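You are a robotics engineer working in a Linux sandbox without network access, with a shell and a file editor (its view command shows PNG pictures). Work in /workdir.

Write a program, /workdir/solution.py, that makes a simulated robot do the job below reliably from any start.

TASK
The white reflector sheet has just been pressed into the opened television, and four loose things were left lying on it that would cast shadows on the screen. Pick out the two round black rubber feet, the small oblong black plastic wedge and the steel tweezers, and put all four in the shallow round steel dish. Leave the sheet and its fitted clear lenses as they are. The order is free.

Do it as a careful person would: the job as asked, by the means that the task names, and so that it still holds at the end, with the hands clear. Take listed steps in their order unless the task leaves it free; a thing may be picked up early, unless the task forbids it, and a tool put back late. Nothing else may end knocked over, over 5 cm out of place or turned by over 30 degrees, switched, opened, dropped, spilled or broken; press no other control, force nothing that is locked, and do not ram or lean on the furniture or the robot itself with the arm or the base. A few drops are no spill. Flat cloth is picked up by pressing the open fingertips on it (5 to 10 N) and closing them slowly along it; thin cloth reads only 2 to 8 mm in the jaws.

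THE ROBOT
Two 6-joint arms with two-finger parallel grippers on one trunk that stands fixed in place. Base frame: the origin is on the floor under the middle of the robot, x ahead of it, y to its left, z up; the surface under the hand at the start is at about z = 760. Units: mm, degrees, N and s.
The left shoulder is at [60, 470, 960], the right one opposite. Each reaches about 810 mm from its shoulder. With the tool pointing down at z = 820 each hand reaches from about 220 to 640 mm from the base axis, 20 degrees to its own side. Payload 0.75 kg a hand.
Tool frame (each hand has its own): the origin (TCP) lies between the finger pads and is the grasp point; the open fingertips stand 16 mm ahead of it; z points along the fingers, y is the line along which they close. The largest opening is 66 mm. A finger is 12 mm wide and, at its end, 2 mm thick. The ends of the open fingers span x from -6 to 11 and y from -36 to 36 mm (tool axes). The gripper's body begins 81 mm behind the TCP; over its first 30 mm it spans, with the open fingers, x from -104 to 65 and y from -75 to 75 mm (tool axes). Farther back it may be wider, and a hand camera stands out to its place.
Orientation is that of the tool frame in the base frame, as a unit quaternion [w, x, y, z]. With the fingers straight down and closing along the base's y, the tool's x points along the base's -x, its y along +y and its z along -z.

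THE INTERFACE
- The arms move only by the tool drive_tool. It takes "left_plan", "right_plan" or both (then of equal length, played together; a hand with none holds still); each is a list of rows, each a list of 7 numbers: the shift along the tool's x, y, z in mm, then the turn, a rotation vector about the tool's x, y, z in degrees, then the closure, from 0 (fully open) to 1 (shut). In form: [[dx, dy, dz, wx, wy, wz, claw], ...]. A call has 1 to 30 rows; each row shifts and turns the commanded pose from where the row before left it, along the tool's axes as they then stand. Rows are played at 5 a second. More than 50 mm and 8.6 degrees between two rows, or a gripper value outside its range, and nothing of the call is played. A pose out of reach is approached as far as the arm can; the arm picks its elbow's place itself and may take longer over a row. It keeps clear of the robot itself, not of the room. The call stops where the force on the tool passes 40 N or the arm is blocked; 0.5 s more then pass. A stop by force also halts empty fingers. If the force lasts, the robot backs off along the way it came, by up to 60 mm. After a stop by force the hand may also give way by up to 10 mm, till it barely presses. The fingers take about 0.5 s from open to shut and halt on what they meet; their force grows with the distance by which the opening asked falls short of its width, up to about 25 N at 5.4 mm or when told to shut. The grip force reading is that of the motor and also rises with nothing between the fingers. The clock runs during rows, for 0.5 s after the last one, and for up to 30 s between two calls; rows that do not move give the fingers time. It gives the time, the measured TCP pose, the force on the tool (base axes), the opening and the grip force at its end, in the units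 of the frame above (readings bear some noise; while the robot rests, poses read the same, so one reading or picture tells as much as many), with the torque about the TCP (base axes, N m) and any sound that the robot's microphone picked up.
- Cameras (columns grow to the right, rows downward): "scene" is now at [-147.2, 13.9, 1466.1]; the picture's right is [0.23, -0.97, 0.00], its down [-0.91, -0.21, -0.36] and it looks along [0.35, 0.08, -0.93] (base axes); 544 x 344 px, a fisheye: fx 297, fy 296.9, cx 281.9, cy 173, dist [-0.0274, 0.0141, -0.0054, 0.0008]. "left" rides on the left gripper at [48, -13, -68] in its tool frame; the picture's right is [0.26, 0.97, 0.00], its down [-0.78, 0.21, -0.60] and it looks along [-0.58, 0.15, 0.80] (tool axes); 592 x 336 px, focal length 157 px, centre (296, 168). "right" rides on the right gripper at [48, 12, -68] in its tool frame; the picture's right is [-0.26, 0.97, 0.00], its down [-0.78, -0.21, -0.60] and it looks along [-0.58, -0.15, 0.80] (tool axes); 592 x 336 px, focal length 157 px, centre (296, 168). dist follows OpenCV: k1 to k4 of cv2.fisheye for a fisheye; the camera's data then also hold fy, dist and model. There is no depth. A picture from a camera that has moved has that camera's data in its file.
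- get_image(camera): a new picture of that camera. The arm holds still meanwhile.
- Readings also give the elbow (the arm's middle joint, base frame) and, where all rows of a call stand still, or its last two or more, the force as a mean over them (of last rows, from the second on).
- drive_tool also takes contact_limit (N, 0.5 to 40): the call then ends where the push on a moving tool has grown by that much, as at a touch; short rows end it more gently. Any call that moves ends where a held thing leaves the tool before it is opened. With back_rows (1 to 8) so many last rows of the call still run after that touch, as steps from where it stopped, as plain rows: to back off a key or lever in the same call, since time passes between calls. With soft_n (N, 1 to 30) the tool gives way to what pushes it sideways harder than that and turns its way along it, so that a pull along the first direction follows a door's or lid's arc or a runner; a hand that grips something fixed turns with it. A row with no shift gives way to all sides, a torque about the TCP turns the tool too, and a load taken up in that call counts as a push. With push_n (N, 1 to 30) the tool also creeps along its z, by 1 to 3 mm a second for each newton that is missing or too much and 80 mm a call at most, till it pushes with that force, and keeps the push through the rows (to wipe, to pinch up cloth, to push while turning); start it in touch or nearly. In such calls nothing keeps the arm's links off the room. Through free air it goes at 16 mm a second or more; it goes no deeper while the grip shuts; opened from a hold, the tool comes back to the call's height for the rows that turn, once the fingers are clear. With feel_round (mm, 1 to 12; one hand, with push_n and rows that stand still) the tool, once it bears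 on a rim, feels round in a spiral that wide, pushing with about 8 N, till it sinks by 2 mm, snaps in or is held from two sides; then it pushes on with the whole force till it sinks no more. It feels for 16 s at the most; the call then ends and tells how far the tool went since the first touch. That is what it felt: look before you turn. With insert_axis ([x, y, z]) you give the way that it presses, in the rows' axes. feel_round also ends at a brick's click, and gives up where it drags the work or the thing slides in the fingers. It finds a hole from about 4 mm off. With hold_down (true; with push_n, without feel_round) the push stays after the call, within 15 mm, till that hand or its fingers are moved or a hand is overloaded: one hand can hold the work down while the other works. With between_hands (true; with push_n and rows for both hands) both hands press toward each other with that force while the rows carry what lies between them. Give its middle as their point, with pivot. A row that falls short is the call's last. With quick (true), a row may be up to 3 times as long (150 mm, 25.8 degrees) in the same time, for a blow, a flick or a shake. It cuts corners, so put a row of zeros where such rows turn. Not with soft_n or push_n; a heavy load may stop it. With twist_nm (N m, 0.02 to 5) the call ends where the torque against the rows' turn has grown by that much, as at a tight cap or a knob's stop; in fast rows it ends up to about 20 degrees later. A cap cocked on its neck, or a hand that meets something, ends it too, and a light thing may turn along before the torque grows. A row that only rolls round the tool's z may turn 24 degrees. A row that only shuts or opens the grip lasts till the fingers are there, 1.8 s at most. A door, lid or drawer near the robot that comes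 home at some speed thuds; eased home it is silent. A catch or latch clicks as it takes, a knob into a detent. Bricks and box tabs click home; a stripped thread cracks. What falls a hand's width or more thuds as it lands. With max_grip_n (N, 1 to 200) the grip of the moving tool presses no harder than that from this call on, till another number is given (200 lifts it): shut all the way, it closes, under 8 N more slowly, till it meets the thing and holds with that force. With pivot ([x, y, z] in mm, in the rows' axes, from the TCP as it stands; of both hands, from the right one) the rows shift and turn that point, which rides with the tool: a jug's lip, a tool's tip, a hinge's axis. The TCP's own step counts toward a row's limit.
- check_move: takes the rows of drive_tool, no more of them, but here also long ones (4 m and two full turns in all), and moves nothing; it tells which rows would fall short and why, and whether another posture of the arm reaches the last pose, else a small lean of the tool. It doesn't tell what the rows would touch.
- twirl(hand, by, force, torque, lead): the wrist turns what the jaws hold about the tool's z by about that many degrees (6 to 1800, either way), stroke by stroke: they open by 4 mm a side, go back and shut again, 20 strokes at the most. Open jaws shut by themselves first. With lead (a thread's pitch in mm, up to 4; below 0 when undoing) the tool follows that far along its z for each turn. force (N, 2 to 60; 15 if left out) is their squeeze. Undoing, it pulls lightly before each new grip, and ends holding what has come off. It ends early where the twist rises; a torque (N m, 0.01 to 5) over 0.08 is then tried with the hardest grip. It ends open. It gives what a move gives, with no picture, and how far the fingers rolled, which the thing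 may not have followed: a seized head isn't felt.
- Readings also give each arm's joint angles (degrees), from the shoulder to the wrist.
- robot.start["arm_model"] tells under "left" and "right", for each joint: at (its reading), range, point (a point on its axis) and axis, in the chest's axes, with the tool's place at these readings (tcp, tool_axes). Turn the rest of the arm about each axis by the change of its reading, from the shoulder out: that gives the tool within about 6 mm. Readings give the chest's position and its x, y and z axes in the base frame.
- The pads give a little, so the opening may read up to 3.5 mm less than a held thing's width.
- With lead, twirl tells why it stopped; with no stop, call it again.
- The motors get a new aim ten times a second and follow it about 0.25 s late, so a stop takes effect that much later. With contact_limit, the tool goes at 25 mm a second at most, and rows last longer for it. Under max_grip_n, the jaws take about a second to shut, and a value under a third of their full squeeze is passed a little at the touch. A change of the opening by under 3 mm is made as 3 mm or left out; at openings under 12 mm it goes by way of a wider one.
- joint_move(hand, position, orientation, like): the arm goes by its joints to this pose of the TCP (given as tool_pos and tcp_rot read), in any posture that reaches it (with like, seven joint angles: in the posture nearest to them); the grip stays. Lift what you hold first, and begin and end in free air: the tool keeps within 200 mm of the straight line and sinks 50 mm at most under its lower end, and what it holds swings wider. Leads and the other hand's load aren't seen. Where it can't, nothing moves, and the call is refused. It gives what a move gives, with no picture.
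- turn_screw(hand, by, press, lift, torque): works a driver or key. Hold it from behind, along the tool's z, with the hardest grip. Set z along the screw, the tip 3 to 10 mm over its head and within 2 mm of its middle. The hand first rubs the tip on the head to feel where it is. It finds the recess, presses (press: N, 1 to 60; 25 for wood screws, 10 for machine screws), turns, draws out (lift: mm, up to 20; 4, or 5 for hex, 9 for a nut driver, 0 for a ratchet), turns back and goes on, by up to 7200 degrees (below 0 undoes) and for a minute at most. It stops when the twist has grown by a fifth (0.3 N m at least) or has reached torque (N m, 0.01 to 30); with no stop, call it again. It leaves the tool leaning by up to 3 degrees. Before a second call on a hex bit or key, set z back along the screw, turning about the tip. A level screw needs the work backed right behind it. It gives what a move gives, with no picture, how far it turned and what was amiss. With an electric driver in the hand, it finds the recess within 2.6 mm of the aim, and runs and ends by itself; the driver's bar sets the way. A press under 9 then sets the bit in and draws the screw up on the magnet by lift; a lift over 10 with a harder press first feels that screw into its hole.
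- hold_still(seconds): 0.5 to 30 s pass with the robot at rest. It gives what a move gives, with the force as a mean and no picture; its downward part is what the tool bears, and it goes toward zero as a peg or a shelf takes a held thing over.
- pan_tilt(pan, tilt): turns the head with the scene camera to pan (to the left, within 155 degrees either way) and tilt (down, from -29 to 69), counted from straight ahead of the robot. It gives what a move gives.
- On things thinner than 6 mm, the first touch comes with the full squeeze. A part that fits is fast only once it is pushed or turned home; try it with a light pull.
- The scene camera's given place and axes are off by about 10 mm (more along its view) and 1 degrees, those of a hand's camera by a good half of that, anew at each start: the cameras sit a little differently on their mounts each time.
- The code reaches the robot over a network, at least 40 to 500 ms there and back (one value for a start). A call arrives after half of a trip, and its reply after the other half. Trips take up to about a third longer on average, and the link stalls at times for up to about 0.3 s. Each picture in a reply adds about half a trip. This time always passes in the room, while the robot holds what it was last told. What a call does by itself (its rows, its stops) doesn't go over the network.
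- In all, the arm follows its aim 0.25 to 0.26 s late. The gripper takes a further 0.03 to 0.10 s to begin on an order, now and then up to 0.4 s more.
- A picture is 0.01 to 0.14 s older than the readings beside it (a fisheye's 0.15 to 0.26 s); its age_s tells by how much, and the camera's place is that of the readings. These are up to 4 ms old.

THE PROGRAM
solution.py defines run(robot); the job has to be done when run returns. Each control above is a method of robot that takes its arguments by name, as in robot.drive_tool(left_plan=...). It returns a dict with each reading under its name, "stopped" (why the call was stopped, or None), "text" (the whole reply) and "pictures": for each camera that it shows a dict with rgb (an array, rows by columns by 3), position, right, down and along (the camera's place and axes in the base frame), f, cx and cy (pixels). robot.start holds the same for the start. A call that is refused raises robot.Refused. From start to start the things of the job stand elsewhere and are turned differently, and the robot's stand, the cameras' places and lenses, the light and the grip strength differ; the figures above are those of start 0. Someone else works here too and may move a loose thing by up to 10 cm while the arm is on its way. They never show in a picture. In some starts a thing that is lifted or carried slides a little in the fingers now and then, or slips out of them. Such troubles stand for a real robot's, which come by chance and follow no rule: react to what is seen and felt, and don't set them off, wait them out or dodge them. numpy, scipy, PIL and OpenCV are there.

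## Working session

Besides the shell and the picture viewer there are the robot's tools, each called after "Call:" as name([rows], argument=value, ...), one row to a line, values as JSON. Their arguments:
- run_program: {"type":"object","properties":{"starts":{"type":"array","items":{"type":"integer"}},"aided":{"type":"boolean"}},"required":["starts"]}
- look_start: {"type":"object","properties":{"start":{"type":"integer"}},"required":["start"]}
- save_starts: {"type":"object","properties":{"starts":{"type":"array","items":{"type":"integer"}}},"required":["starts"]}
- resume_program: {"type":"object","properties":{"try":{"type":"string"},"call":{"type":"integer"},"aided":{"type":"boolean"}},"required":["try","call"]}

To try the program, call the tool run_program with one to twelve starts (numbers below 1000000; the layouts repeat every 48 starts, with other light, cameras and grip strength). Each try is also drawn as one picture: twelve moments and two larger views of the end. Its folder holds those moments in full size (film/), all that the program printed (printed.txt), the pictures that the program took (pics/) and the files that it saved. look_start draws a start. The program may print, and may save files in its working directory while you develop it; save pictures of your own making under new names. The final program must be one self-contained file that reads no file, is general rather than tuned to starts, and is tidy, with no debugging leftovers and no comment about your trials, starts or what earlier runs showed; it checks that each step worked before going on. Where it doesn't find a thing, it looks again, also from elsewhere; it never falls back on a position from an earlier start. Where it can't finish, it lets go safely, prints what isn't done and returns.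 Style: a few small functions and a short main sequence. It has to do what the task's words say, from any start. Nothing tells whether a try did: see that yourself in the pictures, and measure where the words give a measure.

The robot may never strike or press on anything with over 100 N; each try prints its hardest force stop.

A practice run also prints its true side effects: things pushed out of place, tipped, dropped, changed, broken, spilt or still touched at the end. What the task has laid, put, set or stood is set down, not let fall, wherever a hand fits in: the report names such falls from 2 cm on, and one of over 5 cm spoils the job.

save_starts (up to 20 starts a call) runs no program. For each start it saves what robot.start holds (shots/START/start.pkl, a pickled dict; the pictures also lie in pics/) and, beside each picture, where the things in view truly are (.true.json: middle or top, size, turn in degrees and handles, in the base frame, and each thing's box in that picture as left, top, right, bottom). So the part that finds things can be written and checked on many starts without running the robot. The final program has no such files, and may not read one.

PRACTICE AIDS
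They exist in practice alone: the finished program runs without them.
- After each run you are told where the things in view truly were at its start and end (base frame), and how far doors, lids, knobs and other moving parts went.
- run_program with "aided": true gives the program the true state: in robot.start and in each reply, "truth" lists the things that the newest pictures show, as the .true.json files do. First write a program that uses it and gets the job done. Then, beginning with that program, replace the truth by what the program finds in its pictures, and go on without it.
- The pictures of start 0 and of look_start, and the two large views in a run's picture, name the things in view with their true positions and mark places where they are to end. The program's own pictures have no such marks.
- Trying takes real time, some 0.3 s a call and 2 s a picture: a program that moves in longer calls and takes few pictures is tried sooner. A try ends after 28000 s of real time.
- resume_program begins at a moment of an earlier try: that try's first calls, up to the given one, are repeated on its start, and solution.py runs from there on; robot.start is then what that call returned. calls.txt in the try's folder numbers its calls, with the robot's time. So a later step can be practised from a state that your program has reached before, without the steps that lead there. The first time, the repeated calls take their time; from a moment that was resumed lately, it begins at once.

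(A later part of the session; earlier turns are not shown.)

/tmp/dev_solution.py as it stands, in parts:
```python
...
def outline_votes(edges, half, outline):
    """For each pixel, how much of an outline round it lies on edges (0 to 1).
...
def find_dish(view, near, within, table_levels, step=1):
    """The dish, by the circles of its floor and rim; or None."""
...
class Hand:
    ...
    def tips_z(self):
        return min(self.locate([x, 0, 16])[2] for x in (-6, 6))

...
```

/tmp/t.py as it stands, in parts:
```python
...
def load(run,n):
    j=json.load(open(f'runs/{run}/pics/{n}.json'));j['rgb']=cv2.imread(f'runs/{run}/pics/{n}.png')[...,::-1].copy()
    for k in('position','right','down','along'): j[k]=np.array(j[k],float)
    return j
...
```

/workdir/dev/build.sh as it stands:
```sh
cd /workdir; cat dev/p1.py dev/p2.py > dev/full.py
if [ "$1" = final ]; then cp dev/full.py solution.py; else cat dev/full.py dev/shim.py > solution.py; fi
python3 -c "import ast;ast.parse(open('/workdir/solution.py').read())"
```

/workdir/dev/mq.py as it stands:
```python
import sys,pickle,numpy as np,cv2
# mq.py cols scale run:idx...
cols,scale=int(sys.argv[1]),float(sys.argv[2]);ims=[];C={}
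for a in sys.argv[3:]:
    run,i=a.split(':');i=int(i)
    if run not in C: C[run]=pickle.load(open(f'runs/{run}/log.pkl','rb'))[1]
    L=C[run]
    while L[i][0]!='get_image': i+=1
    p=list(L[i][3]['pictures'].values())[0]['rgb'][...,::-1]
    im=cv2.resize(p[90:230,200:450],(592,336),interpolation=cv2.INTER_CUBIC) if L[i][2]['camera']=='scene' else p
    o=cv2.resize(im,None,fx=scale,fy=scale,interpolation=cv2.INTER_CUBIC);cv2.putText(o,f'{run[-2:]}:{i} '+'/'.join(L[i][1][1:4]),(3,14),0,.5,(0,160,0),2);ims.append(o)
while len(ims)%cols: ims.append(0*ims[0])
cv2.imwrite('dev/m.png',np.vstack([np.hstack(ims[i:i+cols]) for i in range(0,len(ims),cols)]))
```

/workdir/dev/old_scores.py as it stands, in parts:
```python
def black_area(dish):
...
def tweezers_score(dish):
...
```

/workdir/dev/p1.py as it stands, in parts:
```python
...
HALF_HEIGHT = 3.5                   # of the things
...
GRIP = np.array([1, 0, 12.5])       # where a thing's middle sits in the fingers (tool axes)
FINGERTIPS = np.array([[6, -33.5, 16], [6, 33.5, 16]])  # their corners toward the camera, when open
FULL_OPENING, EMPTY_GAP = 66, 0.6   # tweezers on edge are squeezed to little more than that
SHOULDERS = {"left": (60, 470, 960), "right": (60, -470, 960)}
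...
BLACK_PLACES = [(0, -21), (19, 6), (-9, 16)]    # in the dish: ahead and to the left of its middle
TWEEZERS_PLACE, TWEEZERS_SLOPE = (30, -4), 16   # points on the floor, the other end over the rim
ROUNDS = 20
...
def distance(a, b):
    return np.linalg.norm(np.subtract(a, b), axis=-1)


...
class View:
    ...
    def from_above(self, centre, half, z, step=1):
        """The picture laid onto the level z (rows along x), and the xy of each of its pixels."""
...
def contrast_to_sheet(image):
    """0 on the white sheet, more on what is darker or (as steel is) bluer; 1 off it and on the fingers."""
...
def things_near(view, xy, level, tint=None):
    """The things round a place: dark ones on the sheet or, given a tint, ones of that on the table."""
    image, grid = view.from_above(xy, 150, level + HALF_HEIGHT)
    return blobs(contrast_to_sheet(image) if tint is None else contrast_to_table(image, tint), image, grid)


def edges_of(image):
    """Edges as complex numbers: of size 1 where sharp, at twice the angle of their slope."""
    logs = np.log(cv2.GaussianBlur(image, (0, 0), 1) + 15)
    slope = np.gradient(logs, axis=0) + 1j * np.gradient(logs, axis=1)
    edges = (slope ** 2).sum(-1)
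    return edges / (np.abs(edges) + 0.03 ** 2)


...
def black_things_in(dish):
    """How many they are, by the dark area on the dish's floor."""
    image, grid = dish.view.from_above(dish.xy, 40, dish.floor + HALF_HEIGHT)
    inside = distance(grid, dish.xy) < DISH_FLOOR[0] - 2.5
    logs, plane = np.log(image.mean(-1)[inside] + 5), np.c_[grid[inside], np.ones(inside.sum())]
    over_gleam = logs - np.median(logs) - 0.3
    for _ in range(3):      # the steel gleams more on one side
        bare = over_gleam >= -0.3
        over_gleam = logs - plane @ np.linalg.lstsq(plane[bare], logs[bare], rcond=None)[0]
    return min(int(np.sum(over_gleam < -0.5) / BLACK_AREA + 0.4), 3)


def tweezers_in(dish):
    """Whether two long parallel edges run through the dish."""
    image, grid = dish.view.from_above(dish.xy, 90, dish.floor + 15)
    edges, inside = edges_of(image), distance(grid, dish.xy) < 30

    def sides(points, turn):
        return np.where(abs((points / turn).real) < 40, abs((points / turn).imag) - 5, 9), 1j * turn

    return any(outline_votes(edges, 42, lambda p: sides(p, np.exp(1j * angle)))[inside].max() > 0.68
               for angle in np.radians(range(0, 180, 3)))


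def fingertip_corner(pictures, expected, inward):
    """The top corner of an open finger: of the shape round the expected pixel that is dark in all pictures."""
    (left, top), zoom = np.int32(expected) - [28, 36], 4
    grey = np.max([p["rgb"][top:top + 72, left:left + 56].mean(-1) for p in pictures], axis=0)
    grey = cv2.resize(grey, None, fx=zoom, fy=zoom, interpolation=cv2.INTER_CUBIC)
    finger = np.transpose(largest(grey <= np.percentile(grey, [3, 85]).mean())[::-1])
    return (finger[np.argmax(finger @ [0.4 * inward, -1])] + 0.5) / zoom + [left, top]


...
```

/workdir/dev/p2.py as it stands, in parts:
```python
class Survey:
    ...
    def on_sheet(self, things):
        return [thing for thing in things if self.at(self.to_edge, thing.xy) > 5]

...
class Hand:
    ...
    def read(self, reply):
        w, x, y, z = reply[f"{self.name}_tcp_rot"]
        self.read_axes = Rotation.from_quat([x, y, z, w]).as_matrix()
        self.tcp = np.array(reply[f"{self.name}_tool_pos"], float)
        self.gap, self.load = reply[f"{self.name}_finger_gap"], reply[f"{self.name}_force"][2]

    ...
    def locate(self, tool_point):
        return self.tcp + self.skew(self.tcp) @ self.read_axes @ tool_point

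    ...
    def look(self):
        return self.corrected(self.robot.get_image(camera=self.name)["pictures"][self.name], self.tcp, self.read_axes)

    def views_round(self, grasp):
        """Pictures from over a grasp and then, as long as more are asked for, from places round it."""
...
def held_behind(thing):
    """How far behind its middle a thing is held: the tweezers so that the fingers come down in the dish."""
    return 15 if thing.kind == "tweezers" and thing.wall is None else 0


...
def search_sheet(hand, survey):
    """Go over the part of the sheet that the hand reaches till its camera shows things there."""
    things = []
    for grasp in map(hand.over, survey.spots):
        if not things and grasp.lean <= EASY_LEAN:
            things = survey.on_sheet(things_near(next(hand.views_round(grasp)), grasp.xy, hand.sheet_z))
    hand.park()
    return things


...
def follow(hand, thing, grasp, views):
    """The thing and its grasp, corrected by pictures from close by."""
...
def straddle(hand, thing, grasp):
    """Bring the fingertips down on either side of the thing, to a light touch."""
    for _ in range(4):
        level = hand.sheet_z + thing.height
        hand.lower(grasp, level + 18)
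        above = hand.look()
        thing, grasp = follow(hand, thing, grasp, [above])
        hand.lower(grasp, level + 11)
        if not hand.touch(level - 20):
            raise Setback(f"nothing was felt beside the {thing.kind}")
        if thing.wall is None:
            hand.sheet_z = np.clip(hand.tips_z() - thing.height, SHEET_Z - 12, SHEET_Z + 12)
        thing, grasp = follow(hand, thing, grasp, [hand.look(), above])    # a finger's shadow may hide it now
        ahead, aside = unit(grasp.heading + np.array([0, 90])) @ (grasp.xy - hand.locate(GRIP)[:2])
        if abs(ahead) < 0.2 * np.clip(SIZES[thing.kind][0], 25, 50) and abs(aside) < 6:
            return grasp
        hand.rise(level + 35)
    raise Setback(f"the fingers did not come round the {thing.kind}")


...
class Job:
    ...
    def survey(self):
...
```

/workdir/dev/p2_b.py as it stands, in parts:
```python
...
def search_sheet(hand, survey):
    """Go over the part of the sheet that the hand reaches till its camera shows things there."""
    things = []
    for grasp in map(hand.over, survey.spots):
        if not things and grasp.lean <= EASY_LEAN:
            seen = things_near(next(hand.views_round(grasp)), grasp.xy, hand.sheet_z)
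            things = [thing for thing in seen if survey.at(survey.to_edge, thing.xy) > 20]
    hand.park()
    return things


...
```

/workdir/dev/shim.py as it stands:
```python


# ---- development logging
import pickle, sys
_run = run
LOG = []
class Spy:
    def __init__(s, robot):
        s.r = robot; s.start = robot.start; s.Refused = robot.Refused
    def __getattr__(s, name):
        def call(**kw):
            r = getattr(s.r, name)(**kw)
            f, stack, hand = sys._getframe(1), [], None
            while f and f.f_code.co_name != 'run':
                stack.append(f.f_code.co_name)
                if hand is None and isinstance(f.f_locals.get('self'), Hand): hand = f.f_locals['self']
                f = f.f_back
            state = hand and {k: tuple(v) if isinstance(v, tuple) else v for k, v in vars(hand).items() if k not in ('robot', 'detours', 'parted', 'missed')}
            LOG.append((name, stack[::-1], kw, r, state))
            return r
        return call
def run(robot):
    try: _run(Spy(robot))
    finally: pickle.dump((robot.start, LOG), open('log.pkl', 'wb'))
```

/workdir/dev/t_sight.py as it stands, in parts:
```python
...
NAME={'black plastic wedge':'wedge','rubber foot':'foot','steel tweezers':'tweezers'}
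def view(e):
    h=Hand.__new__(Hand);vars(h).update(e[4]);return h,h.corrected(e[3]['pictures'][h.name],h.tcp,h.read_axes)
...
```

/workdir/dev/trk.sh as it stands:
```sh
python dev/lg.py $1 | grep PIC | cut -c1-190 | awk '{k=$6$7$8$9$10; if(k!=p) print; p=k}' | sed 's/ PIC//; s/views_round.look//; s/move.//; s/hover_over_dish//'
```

View /workdir/dev/m.png

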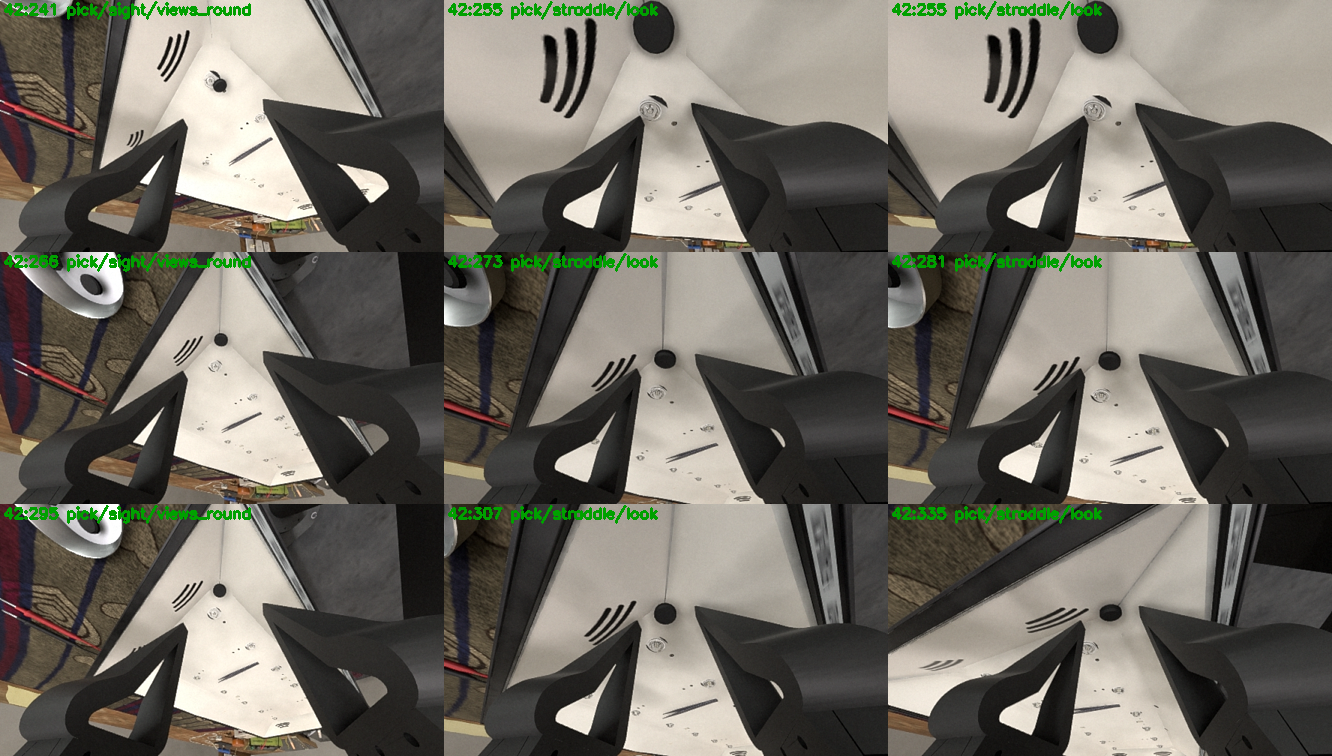

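```bash
cd /workdir; python - <<'E'
s=open('dev/p1.py').read()
old="TWEEZERS_PLACE, TWEEZERS_SLOPE = (30, -4), 16   # points on the floor, the other end over the rim"
assert old in s
s=s.replace(old,"TWEEZERS_PLACE, TWEEZERS_SLOPE = (35, -4), 16   # one end on the floor, the other over the rim")
old='''def edges_of(image):'''
s=s.replace(old,'''def bare(view, xy, level):
    """Whether a place shows the white sheet or a lens, and nothing dark."""
    image, grid = view.from_above(xy, 150, level + HALF_HEIGHT)
    return np.percentile(contrast_to_sheet(image)[distance(grid, xy) < 7], 60) < 0.45


'''+old)
s=s.replace('''        bare = over_gleam >= -0.3
        over_gleam = logs - plane @ np.linalg.lstsq(plane[bare], logs[bare], rcond=None)[0]''','''        steel = over_gleam >= -0.3
        over_gleam = logs - plane @ np.linalg.lstsq(plane[steel], logs[steel], rcond=None)[0]''')
open('dev/p1.py','w').write(s)
s=open('dev/p2.py').read()
old='''    """How far behind its middle a thing is held: the tweezers so that the fingers come down in the dish."""
    return 15 if'''
assert old in s
s=s.replace(old,'''    """How far behind its middle a thing is held: the tweezers so that the fingers come down in the dish."""
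    return 22 if''')
old='''        thing, grasp = follow(hand, thing, grasp, [hand.look(), above])    # a finger's shadow may hide it now
'''
assert old in s
s=s.replace(old,'''        below = hand.look()     # here it may merge with the fingers' shadows
        thing, grasp = follow(hand, thing, grasp, [below] if bare(below, thing.xy, level) else [below, above])
''')
open('dev/p2.py','w').write(s)
E
sh dev/build.sh; cat > dev/t_bare.py <<'E'
import sys,pickle;sys.path.insert(0,'dev');from full import *
from t_sight import view,NAME
def one(run):
    st,L=pickle.load(open(f'runs/{run}/log.pkl','rb'));out=[]
    for i,e in enumerate(L):
        if e[0]=='get_image' and 'straddle' in e[1] and L[i-1][1][-2]=='touch':
            j=max(k for k in range(i) if L[k][0]=='get_image');h,v=view(L[j]);g=h.locate(GRIP)[:2]
            T=sorted(things_near(v,g,h.sheet_z),key=lambda t:distance(t.xy,g))
            if not T or distance(T[0].xy,g)>35: continue
            t=T[0];level=h.sheet_z;h,v=view(e)
            ok=any(distance(o.xy,t.xy)<18 for o in things_near(v,t.xy,h.sheet_z))
            image,grid=v.from_above(t.xy,150,level+HALF_HEIGHT)
            out.append(f"{'' if ok else str(i)+'!'}{t.kind[0]}{np.percentile(contrast_to_sheet(image)[distance(grid,t.xy)<7],60):.2f}")
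    return run+' '+' '.join(out)
if __name__=='__main__':
    from multiprocessing import Pool
    print('\n'.join(Pool(2).map(one,sys.argv[1:])))
E
python dev/t_bare.py 036_start36 036_start42 028_start1 028_start18 028_start20 028_start9 027_start17 027_start19 027_start21 027_start22 027_start23 026_start13 026_start15 026_start16 026_start18
```

```text
036_start36 w0.89 f0.82 f0.81 f0.82 f0.86 t0.36 t0.38
036_start42 f0.86 w0.80 f0.82 f0.81 f0.84 f0.83 255!w0.04 f0.81 f0.82 f0.84 t0.46 t0.40
028_start1 w0.87 f0.79 f0.82 t0.39 t0.34
028_start18 w0.88 f0.82 f0.80 f0.83 f0.81 t0.44 t0.45 t0.40
028_start20 w0.75 w0.77 f0.82 f0.83 f0.84 f0.83 t0.44 t0.52
028_start9 w0.74 83!w0.57 104!w1.00 125!w1.00 f0.81 f0.81 f0.83 f0.81 t0.40 t0.36 w0.81
027_start17 w0.87 f0.79 f0.82 f0.80 t0.41 t0.43
027_start19 w0.77 w0.73 f0.83 f0.82 f0.83 f0.83 t0.45 t0.48
027_start21 w0.88 f0.80 f0.84 f0.82 t0.35 t0.46
027_start22 w0.87 f0.82 f0.80 f0.84 f0.81 t0.44 t0.38
027_start23 w0.88 f0.82 f0.80 f0.83 f0.81 t0.44 t0.35
026_start13 w0.87 f0.81 f0.80 f0.80 f0.82 f0.81 t0.43 t0.26
026_start15 w0.92 f0.83 f0.85 t0.50 t0.43
026_start16 w0.78 w0.62 f0.82 f0.80 f0.84 f0.81 t0.44 t0.40
026_start18 w0.88 f0.82 f0.80 f0.83 f0.82 f0.81 t0.45 t0.37
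```

```bash
cd /workdir; sed -i 's/< 7\], 60) < 0.45/< 7], 60) < 0.25/' dev/p1.py; sh dev/build.sh; grep -n "60) < 0" solution.py
```

```text
185:    return np.percentile(contrast_to_sheet(image)[distance(grid, xy) < 7], 60) < 0.25
```

Call:
resume_program(try="033_start42", call=332, aided=true)

```text
start 42: the program ran to its end; ended at 530 s after 107 calls; force stops 0; side effects: none; picture: runs/038_start42/film.png
truly, at the start (base frame, mm): steel screw dish middle [410.0, -212.0, 774.0], turned 102.0 degrees; rubber foot middle [500.0, 90.0, 775.0], turned -89.0 degrees; steel tweezers middle [489.0, 142.0, 773.0], turned -4.0 degrees; sprung leg of the steel tweezers middle [488.0, 142.0, 776.0], turned to 3.4 degrees (shut 0.0, open 4.0); white reflector sheet middle [501.0, 249.0, 782.0], its own corners [[301.0, 598.0, 809.0], [301.0, -98.0, 809.0], [702.0, -98.0, 808.0], [702.0, 598.0, 808.0]], 100% lying open; opened television middle [500.0, 248.0, 788.0], turned -90.0 degrees; red probe of the LED tester middle [650.0, -223.0, 766.0], turned -98.0 degrees
truly, at the end (base frame, mm): black plastic wedge middle [407.0, -229.0, 770.0], turned 23.0 degrees; steel screw dish middle [401.0, -202.0, 774.0], turned 102.0 degrees; steel tweezers middle [434.0, -191.0, 786.0], turned -159.0 degrees; sprung leg of the steel tweezers middle [435.0, -190.0, 783.0], turned to 3.3 degrees (shut 0.0, open 4.0); white reflector sheet middle [503.0, 250.0, 782.0], its own corners [[302.0, 598.0, 808.0], [303.0, -97.0, 808.0], [704.0, -97.0, 809.0], [703.0, 599.0, 809.0]], 100% lying open; opened television middle [501.0, 248.0, 788.0], turned -90.0 degrees; black lead of the multimeter middle [449.0, 638.0, 746.0]; red lead of the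 multimeter middle [489.0, 639.0, 758.0]; red probe of the LED tester middle [650.0, -223.0, 766.0], turned -98.0 degrees; black probe of the LED tester middle [680.0, -223.0, 766.0], turned -98.0 degrees
truly, parts that move: sprung leg of the steel tweezers turns from 0 (shut) to 4 (open) degrees: 3.4 at the start, 0.2 to 3.4 on the way, 3.3 at the end; top drawer of the chest slides from 0 (shut) to 380 (open) mm: 0 at the start, 0 to 0 on the way, 0 at the end
Trying again: the tweezers is not where it was
Trying again: the right hand does not hold the tweezers
All four things lie in the dish.
```

```bash
cd /workdir; python dev/lg.py 038_start42 | grep -E "PIC|fingers|rise|set_down" | cut -c1-150 | sed 's/W\[[^]]*\]//; s/F\[[^]]*\]//g; s/D\[[^]]*\]//; s/lag.*g / g /' | sed -n 8,90p
```

```text
15 PIC right check_dish/hover_over_dish/views_round/look 769.1     T[462,39,777]
17 PIC right move/pick/sight/views_round/look 769.1   T[462,39,777]
19 PIC right move/pick/look 769.1   T[462,39,777]
24 PIC right move/pick/straddle/look 769.1   T[462,39,777]
30 PIC right move/pick/straddle/look 778.8   T[463,40,777]
31 434 r survey/clear_hands/clear/park/rise [445.3  47.5 803.5]  g 31.9  
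32 436 r survey/clear_hands/clear/park/rise [445.8  49.4 859.2]  g 31.9  
34 PIC scene survey None   T[463,39,777]
36 PIC right check_dish/hover_over_dish/views_round/look 778.8     T[463,39,777]
38 PIC right move/pick/sight/views_round/look 778.8   T[463,39,777]
40 PIC right move/pick/look 778.8   T[463,39,777]
45 PIC right move/pick/straddle/look 778.8   T[463,39,777]
51 PIC right move/pick/straddle/look 778.0   T[464,40,776]
52 460 r move/pick/fingers [431.8  44.9 795. ]  g 16.7  
56 466 r move/pick/fingers [432.2  45.  794.9]  g 9.0  
57 467 r move/pick/rise [432.8  46.4 801.6]  g 8.7  
58 469 r move/pick/rise [433.1  48.8 870.1]  g left 
59 470 r survey/clear_hands/clear/let_go/fingers [432.6  48.8 869.9]  g 9.9  
61 PIC scene survey None   T[461,40,777]
63 PIC right check_dish/hover_over_dish/views_round/look 778.0     T[461,40,777]
65 PIC right move/pick/sight/views_round/look 778.0   T[461,40,777]
67 PIC right move/pick/look 778.0   T[461,40,777]
72 PIC right move/pick/straddle/look 778.0   T[461,40,777]
77 PIC right move/pick/straddle/look 778.2   T[462,40,776]
78 492 r move/pick/fingers [429.2  47.6 795.2]  g 18.0  
82 498 r move/pick/fingers [429.8  48.2 795.3]  g 9.0  
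83 500 r move/pick/rise [430.7  49.5 804.1]  g 9.0  
84 501 r move/pick/rise [431.3  50.1 869.1]  g 9.0  
90 PIC right move/put_in_dish/look 778.2     T[442,-201,807]
91 508 r move/put_in_dish/set_down/lower [ 412.6 -193.3  814. ]  g 9.0  
92 509 r move/put_in_dish/set_down/lower [ 412.6 -190.7  810. ]  g 9.0  
93 510 r move/put_in_dish/set_down/lower [ 412.5 -189.4  807.8]  g 9.0  
94 512 r move/put_in_dish/set_down/touch [ 414.8 -187.5  801.9]  g 9.0  
95 514 r move/put_in_dish/set_down/touch [ 415.2 -187.1  794.6]  g 9.0  
96 516 r move/put_in_dish/set_down/touch [ 415.8 -186.2  793.1]  g 9.0  
97 517 r move/put_in_dish/set_down/touch [ 416.  -185.8  793.1]  g 9.0  
98 518 r move/put_in_dish/set_down/touch [ 415. -185.  793.]  g 9.0  
99 520 r move/put_in_dish/let_go/fingers [ 414.  -186.   792.1]  g 18.9  
100 520 r move/put_in_dish/let_go/rise [ 418.4 -183.2  805.7]  g 18.9  
101 522 r move/put_in_dish/let_go/rise [ 417.  -184.8  868.8]  g 18.9  
103 PIC scene survey None     T[434,-191,786]
105 PIC right check_dish/hover_over_dish/views_round/look 778.2     T[434,-191,786]
```

```bash
cd /workdir; sed 's/{np.percentile(contrast_to_sheet(image)\[distance(grid,t.xy)<7\],60):.2f}/{np.percentile(contrast_to_sheet(image)[distance(grid,t.xy)<7],[60,80,90]).round(2)}/' dev/t_bare.py > dev/t_bare2.py; python dev/t_bare2.py 038_start42 036_start42 | sed 's/f\[[^]]*\]//g'
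```

```text
038_start42 30!t[0.4 0.4 0.4] t[0.4 0.4 0.4] t[0.4 0.4 0.4]
036_start42  w[0.8 0.8 0.8]     255!w[0.  0.1 0.1]    t[0.5 0.5 0.5] t[0.4 0.4 0.4]
```

```bash
cd /workdir; python dev/mq.py 3 0.75 038_start42:17 038_start42:24 038_start42:30 038_start42:51 038_start42:90 038_start42:105; python - <<'E'
import sys,pickle;sys.path.insert(0,'dev');from full import *
from t_sight import view
st,L=pickle.load(open('runs/038_start42/log.pkl','rb'))
for i in (17,19,24,30,38,40,45,51):
    h,v=view(L[i]);g=h.locate(GRIP)[:2];print(i,round(h.sheet_z,1),round(h.tips_z(),1),g.round(),[(t.kind,t.xy.round(),t.heading) for t in things_near(v,g,h.sheet_z)])
E
```

```text
17 769.1 852.8 [468.  22.] [('tweezers', array([480.,  51.]), np.float64(-169.57782750747918))]
19 769.1 827.7 [461.  45.] [('tweezers', array([475.,  52.]), np.float64(-168.55617962080478))]
24 769.1 783.8 [453.  48.] [('tweezers', array([472.,  52.]), np.float64(-168.82742258162148))]
30 778.8 778.8 [452.  49.] [('tweezers', array([453.,  52.]), np.float64(-168.9313042768666))]
38 778.8 864.1 [468.  24.] [('tweezers', array([476.,  50.]), np.float64(-169.86248505238046))]
40 778.8 839.5 [456.  45.] [('tweezers', array([465.,  50.]), np.float64(-169.25956623270866))]
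45 778.8 795.2 [443.  46.] [('tweezers', array([455.,  51.]), np.float64(-168.94619861909848))]
51 778.0 778.0 [437.  47.] [('tweezers', array([454.,  52.]), np.float64(-168.7411133683997))]
```

View /workdir/dev/m.png

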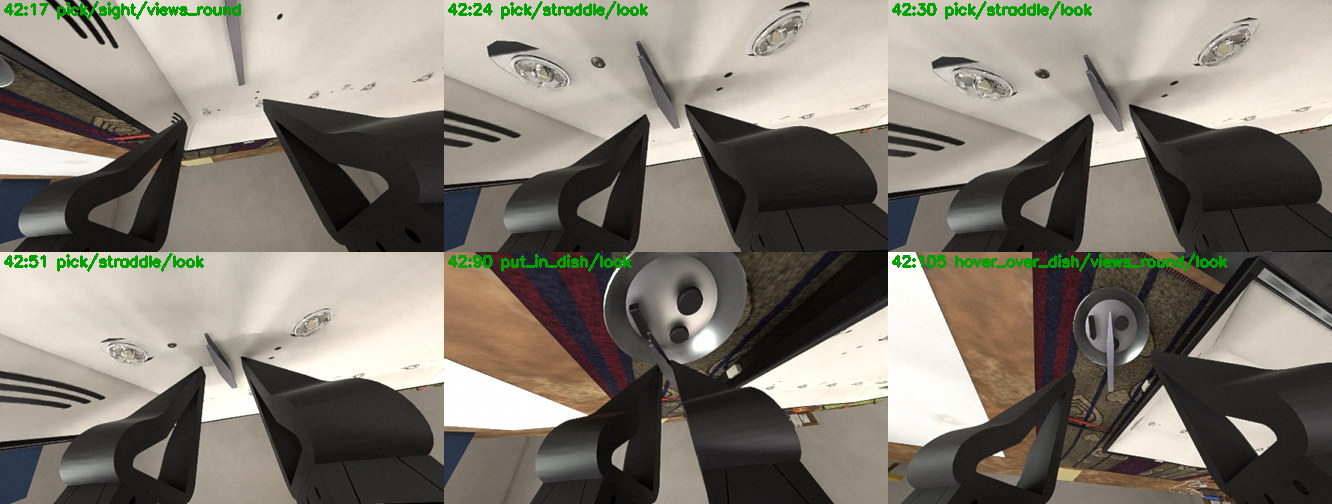

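```bash
cd /workdir; sed -i 's/TWEEZERS_SLOPE = (35, -4)/TWEEZERS_SLOPE = (33, -4)/' dev/p1.py; sh dev/build.sh
```

```text
(no output)
```

Call:
resume_program(try="033_start42", call=348, aided=true)

```text
start 42: the program ran to its end; ended at 1358 s after 824 calls; force stops 0; side effects: none; picture: runs/039_start42/film.png
truly, at the start (base frame, mm): steel screw dish middle [410.0, -212.0, 774.0], turned 102.0 degrees; rubber foot middle [500.0, 90.0, 775.0], turned -89.0 degrees; steel tweezers middle [489.0, 142.0, 773.0], turned -4.0 degrees; sprung leg of the steel tweezers middle [488.0, 142.0, 776.0], turned to 3.4 degrees (shut 0.0, open 4.0); white reflector sheet middle [501.0, 249.0, 782.0], its own corners [[301.0, 598.0, 809.0], [301.0, -98.0, 809.0], [702.0, -98.0, 808.0], [702.0, 598.0, 808.0]], 100% lying open; opened television middle [500.0, 248.0, 788.0], turned -90.0 degrees; red probe of the LED tester middle [650.0, -223.0, 766.0], turned -98.0 degrees
truly, at the end (base frame, mm): black plastic wedge middle [410.0, -229.0, 770.0], turned 24.0 degrees; steel screw dish middle [403.0, -202.0, 774.0], turned 104.0 degrees; steel tweezers middle [425.0, -196.0, 784.0], turned -161.0 degrees; sprung leg of the steel tweezers middle [426.0, -199.0, 784.0], turned to 3.5 degrees (shut 0.0, open 4.0); white reflector sheet middle [503.0, 250.0, 782.0], its own corners [[302.0, 598.0, 808.0], [303.0, -98.0, 808.0], [703.0, -97.0, 809.0], [702.0, 599.0, 809.0]], 100% lying open; opened television middle [500.0, 248.0, 788.0], turned -90.0 degrees; black lead of the multimeter middle [449.0, 638.0, 746.0]; red lead of the multimeter middle [489.0, 639.0, 758.0]; red probe of the LED tester middle [650.0, -223.0, 766.0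], turned -98.0 degrees; black probe of the LED tester middle [680.0, -223.0, 766.0], turned -98.0 degrees
truly, parts that move: sprung leg of the steel tweezers turns from 0 (shut) to 4 (open) degrees: 3.4 at the start, -0 to 3.5 on the way, 3.5 at the end; top drawer of the chest slides from 0 (shut) to 380 (open) mm: 0 at the start, 0 to 0 on the way, 0 at the end
Trying again: the tweezers is not where it was
Trying again: the tweezers is not where it was
Trying again: the tweezers is not where it was
Trying again: the tweezers is not where it was
Trying again: the tweezers is not where it was
Trying again: the tweezers is not where it was
Trying again: the tweezers is not where it was
Trying again: the tweezers is not where it was
Trying again: the tweezers is not where it was
Trying again: the tweezers is not where it was
Trying again: the tweezers is not where it was
Trying again: the tweezers is not where it was
Trying again: the tweezers is not where it was
Trying again: the tweezers is not where it was
Trying again: the tweezers is not where it was
Trying again: the tweezers is not where it was
Trying again: the tweezers is not where it was
Trying again: the tweezers is not where it was
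Trying again: the tweezers is not where it was
Not done: the dish shows 3 of the 3 black things, and no tweezers.
```

```bash
cd /workdir; python dev/lg.py 039_start42 | grep -E "PIC" | cut -c1-150 | sed 's/W\[[^]]*\]//; s/F\[[^]]*\]//g; s/D\[[^]]*\]//; s/views_round.look//' | sed -n 8,38p;  python - <<'E'
import sys,pickle;sys.path.insert(0,'dev');from full import *
from t_sight import view
exec(open('dev/old_scores.py').read())
st,L=pickle.load(open('runs/039_start42/log.pkl','rb'))
D=[i for i,e in enumerate(L) if e[0]=='get_image' and 'check_dish' in e[1]];print(D[:5])
for i in D[:4]:
    h,v=view(L[i]);d=find_dish(v,h.locate(GRIP)[:2],60,h.sheet_z-11+np.arange(-9,10,3));print(i,black_area(d),tweezers_score(d))
S=[i for i,e in enumerate(L) if e[0]=='get_image' and 'search_sheet' in e[1]]
for i in S[:12]:
    h,v=view(L[i]);g=h.locate(GRIP)[:2];print(i,h.name,g.round(),[(t.kind,t.xy.round(),t.heading) for t in things_near(v,g,h.sheet_z)])
E
```

```text
18 PIC right check_dish/hover_over_dish/ 767.9     T[452,47,777]
20 PIC right move/pick/sight/ 767.9  T[452,47,777]
22 PIC right move/pick/look 767.9  T[452,47,777]
27 PIC right move/pick/straddle/look 767.9  T[452,47,777]
32 PIC right move/pick/straddle/look 777.8  T[453,48,776]
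47 PIC right move/pick/straddle/look 777.8  T[453,48,777]
53 PIC right move/pick/straddle/look 778.4  T[450,51,777]
62 PIC right move/put_in_dish/look 778.4     T[428,-206,808]
74 PIC scene survey None     T[425,-196,784]
76 PIC right check_dish/hover_over_dish/ 778.4     T[425,-196,784]
78 PIC right next_thing/search_table/sight/ 778.4     T[425,-196,784]
80 PIC right next_thing/search_table/sight/ 778.4     T[425,-196,784]
82 PIC right next_thing/search_table/sight/ 778.4     T[425,-196,784]
84 PIC right next_thing/search_table/sight/ 778.4     T[425,-196,784]
86 PIC right next_thing/search_table/sight/ 778.4     T[425,-196,784]
88 PIC right next_thing/search_sheet/ 778.4   T[425,-196,784]
90 PIC right next_thing/search_sheet/ 778.4  T[425,-196,784]
93 PIC left next_thing/search_sheet/ 772.0   T[425,-196,784]
95 PIC left next_thing/search_sheet/ 772.0  T[425,-196,784]
98 PIC right move/pick/sight/ 778.4    T[425,-196,784]
100 PIC right move/pick/sight/ 778.4     T[425,-196,784]
102 PIC right move/pick/sight/ 778.4  T[425,-196,784]
104 PIC right move/pick/sight/ 778.4  T[425,-196,784]
106 PIC right move/pick/sight/ 778.4    T[425,-196,784]
108 PIC scene survey None    T[425,-196,784]
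110 PIC right check_dish/hover_over_dish/ 778.4     T[425,-196,784]
112 PIC right next_thing/search_table/sight/ 778.4     T[425,-196,784]
114 PIC right next_thing/search_table/sight/ 778.4     T[425,-196,784]
116 PIC right next_thing/search_table/sight/ 778.4     T[425,-196,784]
118 PIC right next_thing/search_table/sight/ 778.4     T[425,-196,784]
120 PIC right next_thing/search_table/sight/ 778.4     T[425,-196,784]
[18, 76, 110, 152, 194]
18 874 0.40337285
76 864 0.5833895
110 860 0.5424768
152 867 0.5778133
88 right [426. -41.] []
90 right [533. -41.] []
93 left [429. -35.] []
95 left [428.  73.] [('tweezers', array([511., -75.]), np.float64(178.78884159617706))]
122 right [426. -41.] []
124 right [534. -39.] []
127 left [430. -34.] []
129 left [427.  73.] [('tweezers', array([495., -75.]), np.float64(178.86724519860988))]
131 left [426. 182.] []
133 left [428. 292.] []
135 left [428. 399.] []
137 left [539.  74.] [('tweezers', array([481., -72.]), np.float64(178.5871637077575))]
```

```bash
cd /workdir; cat > dev/mk_dishes.py <<'E'
import sys,pickle,glob,os;sys.path.insert(0,'dev');from full import *
from t_sight import view
def one(run):
    try: st,L=pickle.load(open(f'runs/{run}/log.pkl','rb'))
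    except Exception: return []
    out=[]
    for i,e in enumerate(L):
        if e[0]=='get_image' and 'check_dish' in e[1] and len(out)<12:
            try:
                h,v=view(e);d=find_dish(v,h.locate(GRIP)[:2],45,h.sheet_z-11+np.arange(-9,10,3))
            except Exception: continue
            if d is None: continue
            tr={t['name']:np.array(t['centre']) for t in e[3].get('truth',[])}
            has='steel tweezers' in tr and distance(tr['steel tweezers'][:2],d.xy)<55
            out.append((run,i,bool(has),d.view.from_above(d.xy,90,d.floor+15)[0].astype(np.uint8)))
    return out
if __name__=='__main__':
    from multiprocessing import Pool
    R=[os.path.basename(p) for p in sorted(glob.glob('runs/*')) if int(os.path.basename(p)[:3])>=23 and os.path.exists(p+'/log.pkl')]
    D=sum(Pool(2).map(one,R),[]);pickle.dump(D,open('dev/dishes.pkl','wb'));print(len(D),sum(d[2] for d in D))
    ims=[d[3][...,::-1] for d in D if d[0].startswith('039')][:4]+[d[3][...,::-1] for d in D if d[2]][:2]
    cv2.imwrite('dev/m.png',cv2.resize(np.hstack(ims),None,fx=1.3,fy=1.3))
E
timeout 560 python dev/mk_dishes.py
```

```text
328 40
```

View /workdir/dev/m.png

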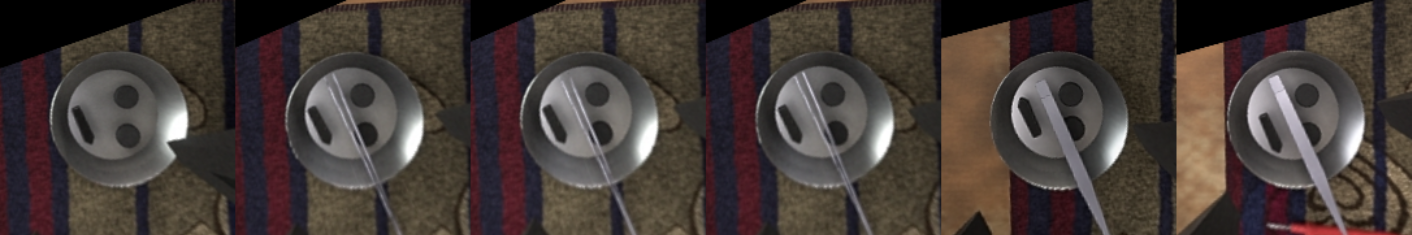

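```bash
cd /workdir; cat > /tmp/t2.py <<'E'
import sys,pickle;sys.path.insert(0,'dev');from full import *
D=pickle.load(open('dev/dishes.pkl','rb'));x=np.arange(-90,91);R=np.hypot(*np.meshgrid(x,x))
def sc(a):
    im,half,ln,off=a
    edges=edges_of(im.astype(np.float32));inside=R<off
    def sides(p,t): return np.where(abs((p/t).real)<ln,abs((p/t).imag)-half,9),1j*t
    return max(outline_votes(edges,ln+2,lambda p:sides(p,np.exp(1j*a)))[inside].max() for a in np.radians(range(0,180,3)))
if __name__=='__main__':
    from multiprocessing import Pool
    D=[d for k,d in enumerate(D) if d[2] or k%2==0]
    with Pool(2) as P:
      for half,ln,off in ((5,40,30),(3,40,30),(2,40,30),(1.5,40,30),(2,55,36)):
        s=np.array(P.map(sc,[(d[3],half,ln,off) for d in D]));has=np.array([d[2] for d in D]);edge=np.array([d[0].startswith('039') for d in D])&has
        print(half,ln,'none top',np.sort(s[~has])[-5:].round(2),'flat low',np.sort(s[has&~edge])[:3].round(2),'edge',s[edge].min().round(2),s[edge].max().round(2),flush=True)
E
OMP_NUM_THREADS=1 timeout 570 python /tmp/t2.py
```

```text
5 40 none top [0.44 0.44 0.45 0.45 0.47] flat low [0.74 0.82 0.86] edge 0.54 0.6
3 40 none top [0.49 0.5  0.5  0.55 0.58] flat low [0.55 0.59 0.59] edge 0.73 0.77
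2 40 none top [0.53 0.53 0.54 0.57 0.6 ] flat low [0.52 0.57 0.57] edge 0.69 0.76
1.5 40 none top [0.56 0.56 0.56 0.59 0.6 ] flat low [0.67 0.67 0.71] edge 0.68 0.77
2 55 none top [0.48 0.49 0.49 0.5  0.5 ] flat low [0.55 0.56 0.56] edge 0.67 0.73
```

```bash
cd /workdir; python - <<'E'
s=open('dev/p1.py').read()
old=s[s.index('def tweezers_in(dish):'):s.index('def fingertip_corner')]
new='''def tweezers_in(dish):
    """Whether two long parallel edges run through the dish, as far apart as the tweezers' are, flat or on edge."""
    image, grid = dish.view.from_above(dish.xy, 90, dish.floor + 15)
    edges, inside = edges_of(image), distance(grid, dish.xy) < 30

    def votes(width, turn):
        return outline_votes(edges, 42, lambda p: (
            np.where(abs((p / turn).real) < 40, abs((p / turn).imag) - width / 2, 9), 1j * turn))[inside].max()

    return any(votes(width, np.exp(1j * angle)) > 0.67 for width in (10, 6) for angle in np.radians(range(0, 180, 3)))


'''
s=s.replace(old,new);open('dev/p1.py','w').write(s)
s=open('dev/p2.py').read()
old='''            things = survey.on_sheet(things_near(next(hand.views_round(grasp)), grasp.xy, hand.sheet_z))
'''
new='''            seen = things_near(next(hand.views_round(grasp)), grasp.xy, hand.sheet_z)
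            things = [thing for thing in survey.on_sheet(seen) if distance(thing.xy, grasp.xy) < 115]
'''
assert old in s
s=s.replace(old,new);open('dev/p2.py','w').write(s)
E
sh dev/build.sh; awk 'length>120{print FNR": "length}' dev/full.py
```

```text
(no output)
```

Call:
resume_program(try="033_start42", call=348, aided=true)

```text
start 42: the program ran to its end; ended at 506 s after 80 calls; force stops 0; side effects: none; picture: runs/040_start42/film.png
truly, at the start (base frame, mm): steel screw dish middle [410.0, -212.0, 774.0], turned 102.0 degrees; rubber foot middle [500.0, 90.0, 775.0], turned -89.0 degrees; steel tweezers middle [489.0, 142.0, 773.0], turned -4.0 degrees; sprung leg of the steel tweezers middle [488.0, 142.0, 776.0], turned to 3.4 degrees (shut 0.0, open 4.0); white reflector sheet middle [501.0, 249.0, 782.0], its own corners [[301.0, 598.0, 809.0], [301.0, -98.0, 809.0], [702.0, -98.0, 808.0], [702.0, 598.0, 808.0]], 100% lying open; opened television middle [500.0, 248.0, 788.0], turned -90.0 degrees; red probe of the LED tester middle [650.0, -223.0, 766.0], turned -98.0 degrees
truly, at the end (base frame, mm): black plastic wedge middle [433.0, -223.0, 770.0], turned 80.0 degrees; steel screw dish middle [402.0, -219.0, 774.0], turned 132.0 degrees; rubber foot middle [425.0, -198.0, 772.0], turned -55.0 degrees; rubber foot middle [408.0, -208.0, 770.0], turned -73.0 degrees; steel tweezers middle [420.0, -202.0, 784.0], turned -160.0 degrees; sprung leg of the steel tweezers middle [422.0, -205.0, 784.0], turned to 3.5 degrees (shut 0.0, open 4.0); white reflector sheet middle [503.0, 249.0, 782.0], its own corners [[302.0, 598.0, 808.0], [303.0, -98.0, 808.0], [704.0, -97.0, 809.0], [702.0, 598.0, 809.0]],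 100% lying open; opened television middle [501.0, 248.0, 788.0], turned -90.0 degrees; black lead of the multimeter middle [449.0, 638.0, 746.0]; red probe of the multimeter middle [473.0, 654.0, 764.0], turned 0.0 degrees; red lead of the multimeter middle [489.0, 639.0, 758.0]; red probe of the LED tester middle [650.0, -223.0, 766.0], turned -98.0 degrees; black probe of the LED tester middle [680.0, -223.0, 766.0], turned -98.0 degrees
truly, parts that move: sprung leg of the steel tweezers turns from 0 (shut) to 4 (open) degrees: 3.4 at the start, -0.1 to 3.5 on the way, 3.5 at the end; top drawer of the chest slides from 0 (shut) to 380 (open) mm: 0 at the start, 0 to 0 on the way, 0 at the end
All four things lie in the dish.
```

```bash
cd /workdir; python dev/lg.py 040_start42 52 80 | cut -c1-165; python dev/mq.py 3 0.75 040_start42:52 040_start42:60 040_start42:76
```

```text
52 473 r move/pick/straddle/touch [430.8  56.6 795.4] lag [0.3 1.4 7. ] r [ 0.1 -0.5  0.1] F [-3.6 -8.2  7.1] g 32.2  
53 PIC right move/pick/straddle/look 778.9 D[407,-201,774] T[454,48,777]
54 475 r move/pick/fingers [432.6  55.1 795.1] lag [ 2.1 -0.1  6.7] r [-0.  -0.6  0.1] F [-3.2 -9.8  6.4] g 0.9  
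55 476 r move/pick/rise [432.3  56.6 803.9] lag [ -3.6  -6.2 -24.1] r [-2.5  1.3 -0. ] F [ 2.8  3.9 -8.8] g 0.9  
56 478 r move/pick/rise [433.4  59.2 868.8] lag [ -2.5  -3.6 -25.6] r [-2.6  1.3 -0.2] F [-0.2 -2.3 -9.1] g 0.9  
57 481 r move/put_in_dish/go [ 411.3 -200.2  857.3] lag [-4.1 -0.2 -8.2] r [-0.8  1.  -0.1] F [ 9.4 10.2 -6. ] g 0.9  
58 482 r move/put_in_dish/lower [ 416.6 -196.7  855.3] lag [-2.2  3.   7. ] r [0.4 0.  0.2] F [0.8 1.9 5.6] g 0.9  
59 482 r move/put_in_dish/lower [ 415.9 -199.4  840.1] lag [-1.9  3.   7.9] r [ 0.4 -0.1 -0.1] F [2.  2.  4.7] g 0.9  
60 483 r move/put_in_dish/lower [ 415.  -200.2  832.3] lag [-2.3  2.7  7.1] r [ 0.6 -0.2 -0.1] F [1.4 2.3 5.5] g 0.9  
61 484 r move/put_in_dish/lower [ 413.7 -201.5  826.8] lag [-3.8  1.3  4.6] r [0.3 0.1 0. ] F [-4.8 -3.9  4.4] g 0.9  
62 PIC right move/put_in_dish/look 778.9 W[413,-228,770] D[407,-201,774] F[424,-191,770] F[391,-191,770] T[428,-208,804]
63 485 r move/put_in_dish/set_down/lower [ 412.1 -197.8  817. ] lag [-2.8 -2.6  5.3] r [ 0.   0.1 -0.2] F [-7.8 -6.8  6.4] g 0.9  
64 486 r move/put_in_dish/set_down/lower [ 411.1 -191.9  814. ] lag [-2.4 -1.4  6.9] r [ 0.   0.1 -0.3] F [-6.9 -7.7  6.5] g 0.9  
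65 487 r move/put_in_dish/set_down/lower [ 412.7 -188.6  812.4] lag [-0.2  1.9  8.3] r [ 0.6 -0.4 -0.1] F [1.1 2.1 5.9] g 0.9  
66 488 r move/put_in_dish/set_down/lower [ 411.7 -190.2  810.8] lag [0.7 3.  9.7] r [ 0.9 -0.8  0. ] F [2.3 3.1 6.2] g 0.9  
67 488 r move/put_in_dish/set_down/lower [ 410.9 -190.1  809.3] lag [ 1.1  4.6 11.2] r [ 0.9 -0.8  0.1] F [-0.5 -0.8  6.8] g 0.9  
68 490 r move/put_in_dish/set_down/touch [ 410.8 -190.1  808.7] lag [ 1.   4.6 10. ] r [ 0.8 -0.8  0.3] F [-1.  -2.3  7.3] g 0.9  
69 492 r move/put_in_dish/set_down/touch [ 410.8 -190.1  808.4] lag [ 1.   4.6 10. ] r [ 0.8 -0.8  0.3] F [-0.7 -0.5  9.7] g 0.9  
70 494 r move/put_in_dish/set_down/touch [ 410.5 -190.2  807.8] lag [ 0.7  4.5 10. ] r [ 0.9 -0.8  0.2] F [-1.  -0.1  8.6] g 0.9  
71 495 r move/put_in_dish/set_down/touch [ 409.7 -190.3  807.2] lag [-0.1  4.4  6.4] r [ 0.8 -0.6  0.3] F [-0.2 -1.2  4.1] g 0.9  
72 496 r move/put_in_dish/let_go/fingers [ 408.4 -191.5  806. ] lag [-1.4  3.2  5.2] r [ 0.5 -0.4  0.2] F [1.3 1.2 2.2] g 10.8  
73 497 r move/put_in_dish/let_go/rise [ 410.8 -189.7  817.8] lag [ -6.   -0.5 -10.5] r [-0.9  1.4  0.4] F [ 2.6  3.2 -8.6] g 10.8  
74 498 r move/put_in_dish/let_go/rise [ 409.7 -191.5  869. ] lag [ -7.1  -2.3 -12.3] r [-1.   1.6  0.3] F [-0.7 -0.6 -9.1] g 10.8  
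75 500 r survey/clear_hands/clear/park/go [ 325.9 -330.5  995.9] lag [-5.  -1.  -6.6] r [-0.3  1.3  0.2] F [-1.1  1.5 -9. ] g 66.0  
76 PIC scene survey None W[433,-223,770] D[402,-219,774] F[425,-198,772] F[408,-208,770] T[420,-202,784]
77 503 r check_dish/hover_over_dish/views_round/go [ 404.4 -200.5  882.2] lag [-4.4 -2.1  0.8] r [-0.3  0.3 -0.2] F [-9.9 -9.5  0.6] g 66.0  
78 PIC right check_dish/hover_over_dish/views_round/look 778.9 W[433,-223,770] D[402,-219,774] F[425,-198,772] F[408,-208,770] T[420,-202,784]
79 506 r finish/clear_hands/clear/park/go [ 330.6 -328.5 1001.2] lag [ -78.2 -130.1  119.8] r [  0.1   0.5 -10.5] F [10.9  7.8  0.5] g 66.0  
```

View /workdir/dev/m.png

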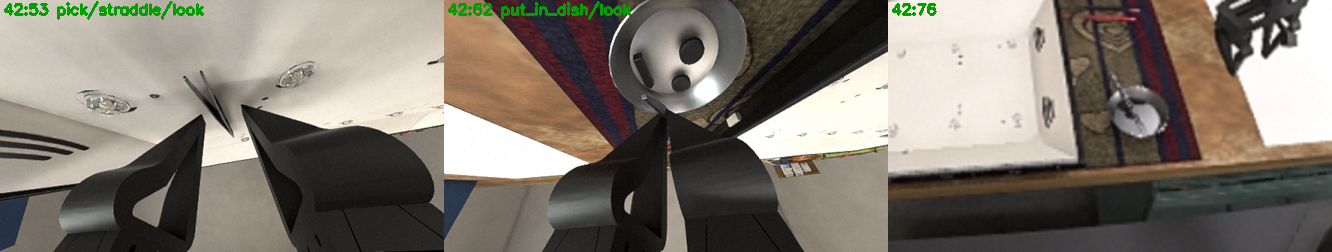

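```bash
cd /workdir; python - <<'E'
import pickle,glob
g=[]
for p in sorted(glob.glob('runs/0[23]*/log.pkl'))[-22:]:
    st,L=pickle.load(open(p,'rb'))
    g+=[e[3][e[4]['name']+'_finger_gap'] for e in L if e[0]=='drive_tool' and e[4]['opening']==0]
import collections;print(collections.Counter(x for x in g if x<5))
E
sed -i 's/EMPTY_GAP = 66, 0.6 /EMPTY_GAP = 66, 0.4 /' dev/p1.py; sh dev/build.sh final; diff dev/solution_032.py solution.py
```

```text
Counter({0.0: 42, 1.9: 15})
26c26
< FULL_OPENING = 66
---
> FULL_OPENING, EMPTY_GAP = 66, 0.4   # tweezers on edge are squeezed to little more than that
35c35
< TWEEZERS_PLACE, TWEEZERS_SLOPE = (30, -4), 16   # points on the floor, the other end over the rim
---
> TWEEZERS_PLACE, TWEEZERS_SLOPE = (33, -4), 16   # one end on the floor, the other over the rim
181a182,187
> def bare(view, xy, level):
>     """Whether a place shows the white sheet or a lens, and nothing dark."""
>     image, grid = view.from_above(xy, 150, level + HALF_HEIGHT)
>     return np.percentile(contrast_to_sheet(image)[distance(grid, xy) < 7], 60) < 0.25
> 
> 
223,224c229,230
<         bare = over_gleam >= -0.3
<         over_gleam = logs - plane @ np.linalg.lstsq(plane[bare], logs[bare], rcond=None)[0]
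---
>         steel = over_gleam >= -0.3
>         over_gleam = logs - plane @ np.linalg.lstsq(plane[steel], logs[steel], rcond=None)[0]
229c235
<     """Whether two long parallel edges run through the dish."""
---
>     """Whether two long parallel edges run through the dish, as far apart as the tweezers' are, flat or on edge."""
233,234c239,241
<     def sides(points, turn):
<         return np.where(abs((points / turn).real) < 40, abs((points / turn).imag) - 5, 9), 1j * turn
---
>     def votes(width, turn):
>         return outline_votes(edges, 42, lambda p: (
>             np.where(abs((p / turn).real) < 40, abs((p / turn).imag) - width / 2, 9), 1j * turn))[inside].max()
236,237c243
<     return any(outline_votes(edges, 42, lambda p: sides(p, np.exp(1j * angle)))[inside].max() > 0.68
<                for angle in np.radians(range(0, 180, 3)))
---
>     return any(votes(width, np.exp(1j * angle)) > 0.67 for width in (10, 6) for angle in np.radians(range(0, 180, 3)))
512c518
<     return 15 if thing.kind == "tweezers" and thing.wall is None else 0
---
>     return 22 if thing.kind == "tweezers" and thing.wall is None else 0
618c624,625
<             things = survey.on_sheet(things_near(next(hand.views_round(grasp)), grasp.xy, hand.sheet_z))
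---
>             seen = things_near(next(hand.views_round(grasp)), grasp.xy, hand.sheet_z)
>             things = [thing for thing in survey.on_sheet(seen) if distance(thing.xy, grasp.xy) < 115]
627c634
<     if not 2 < hand.gap < widest + 3:
---
>     if not EMPTY_GAP < hand.gap < widest + 3:
652c659,660
<         thing, grasp = follow(hand, thing, grasp, [hand.look(), above])    # a finger's shadow may hide it now
---
>         below = hand.look()     # here it may merge with the fingers' shadows
>         thing, grasp = follow(hand, thing, grasp, [below] if bare(below, thing.xy, level) else [below, above])
713c721
<         if hand.gap > 2 and distance(hand.locate(GRIP), [*hand.taken.xy, level]) > 25:
---
>         if hand.gap > EMPTY_GAP and distance(hand.locate(GRIP), [*hand.taken.xy, level]) > 25:
```

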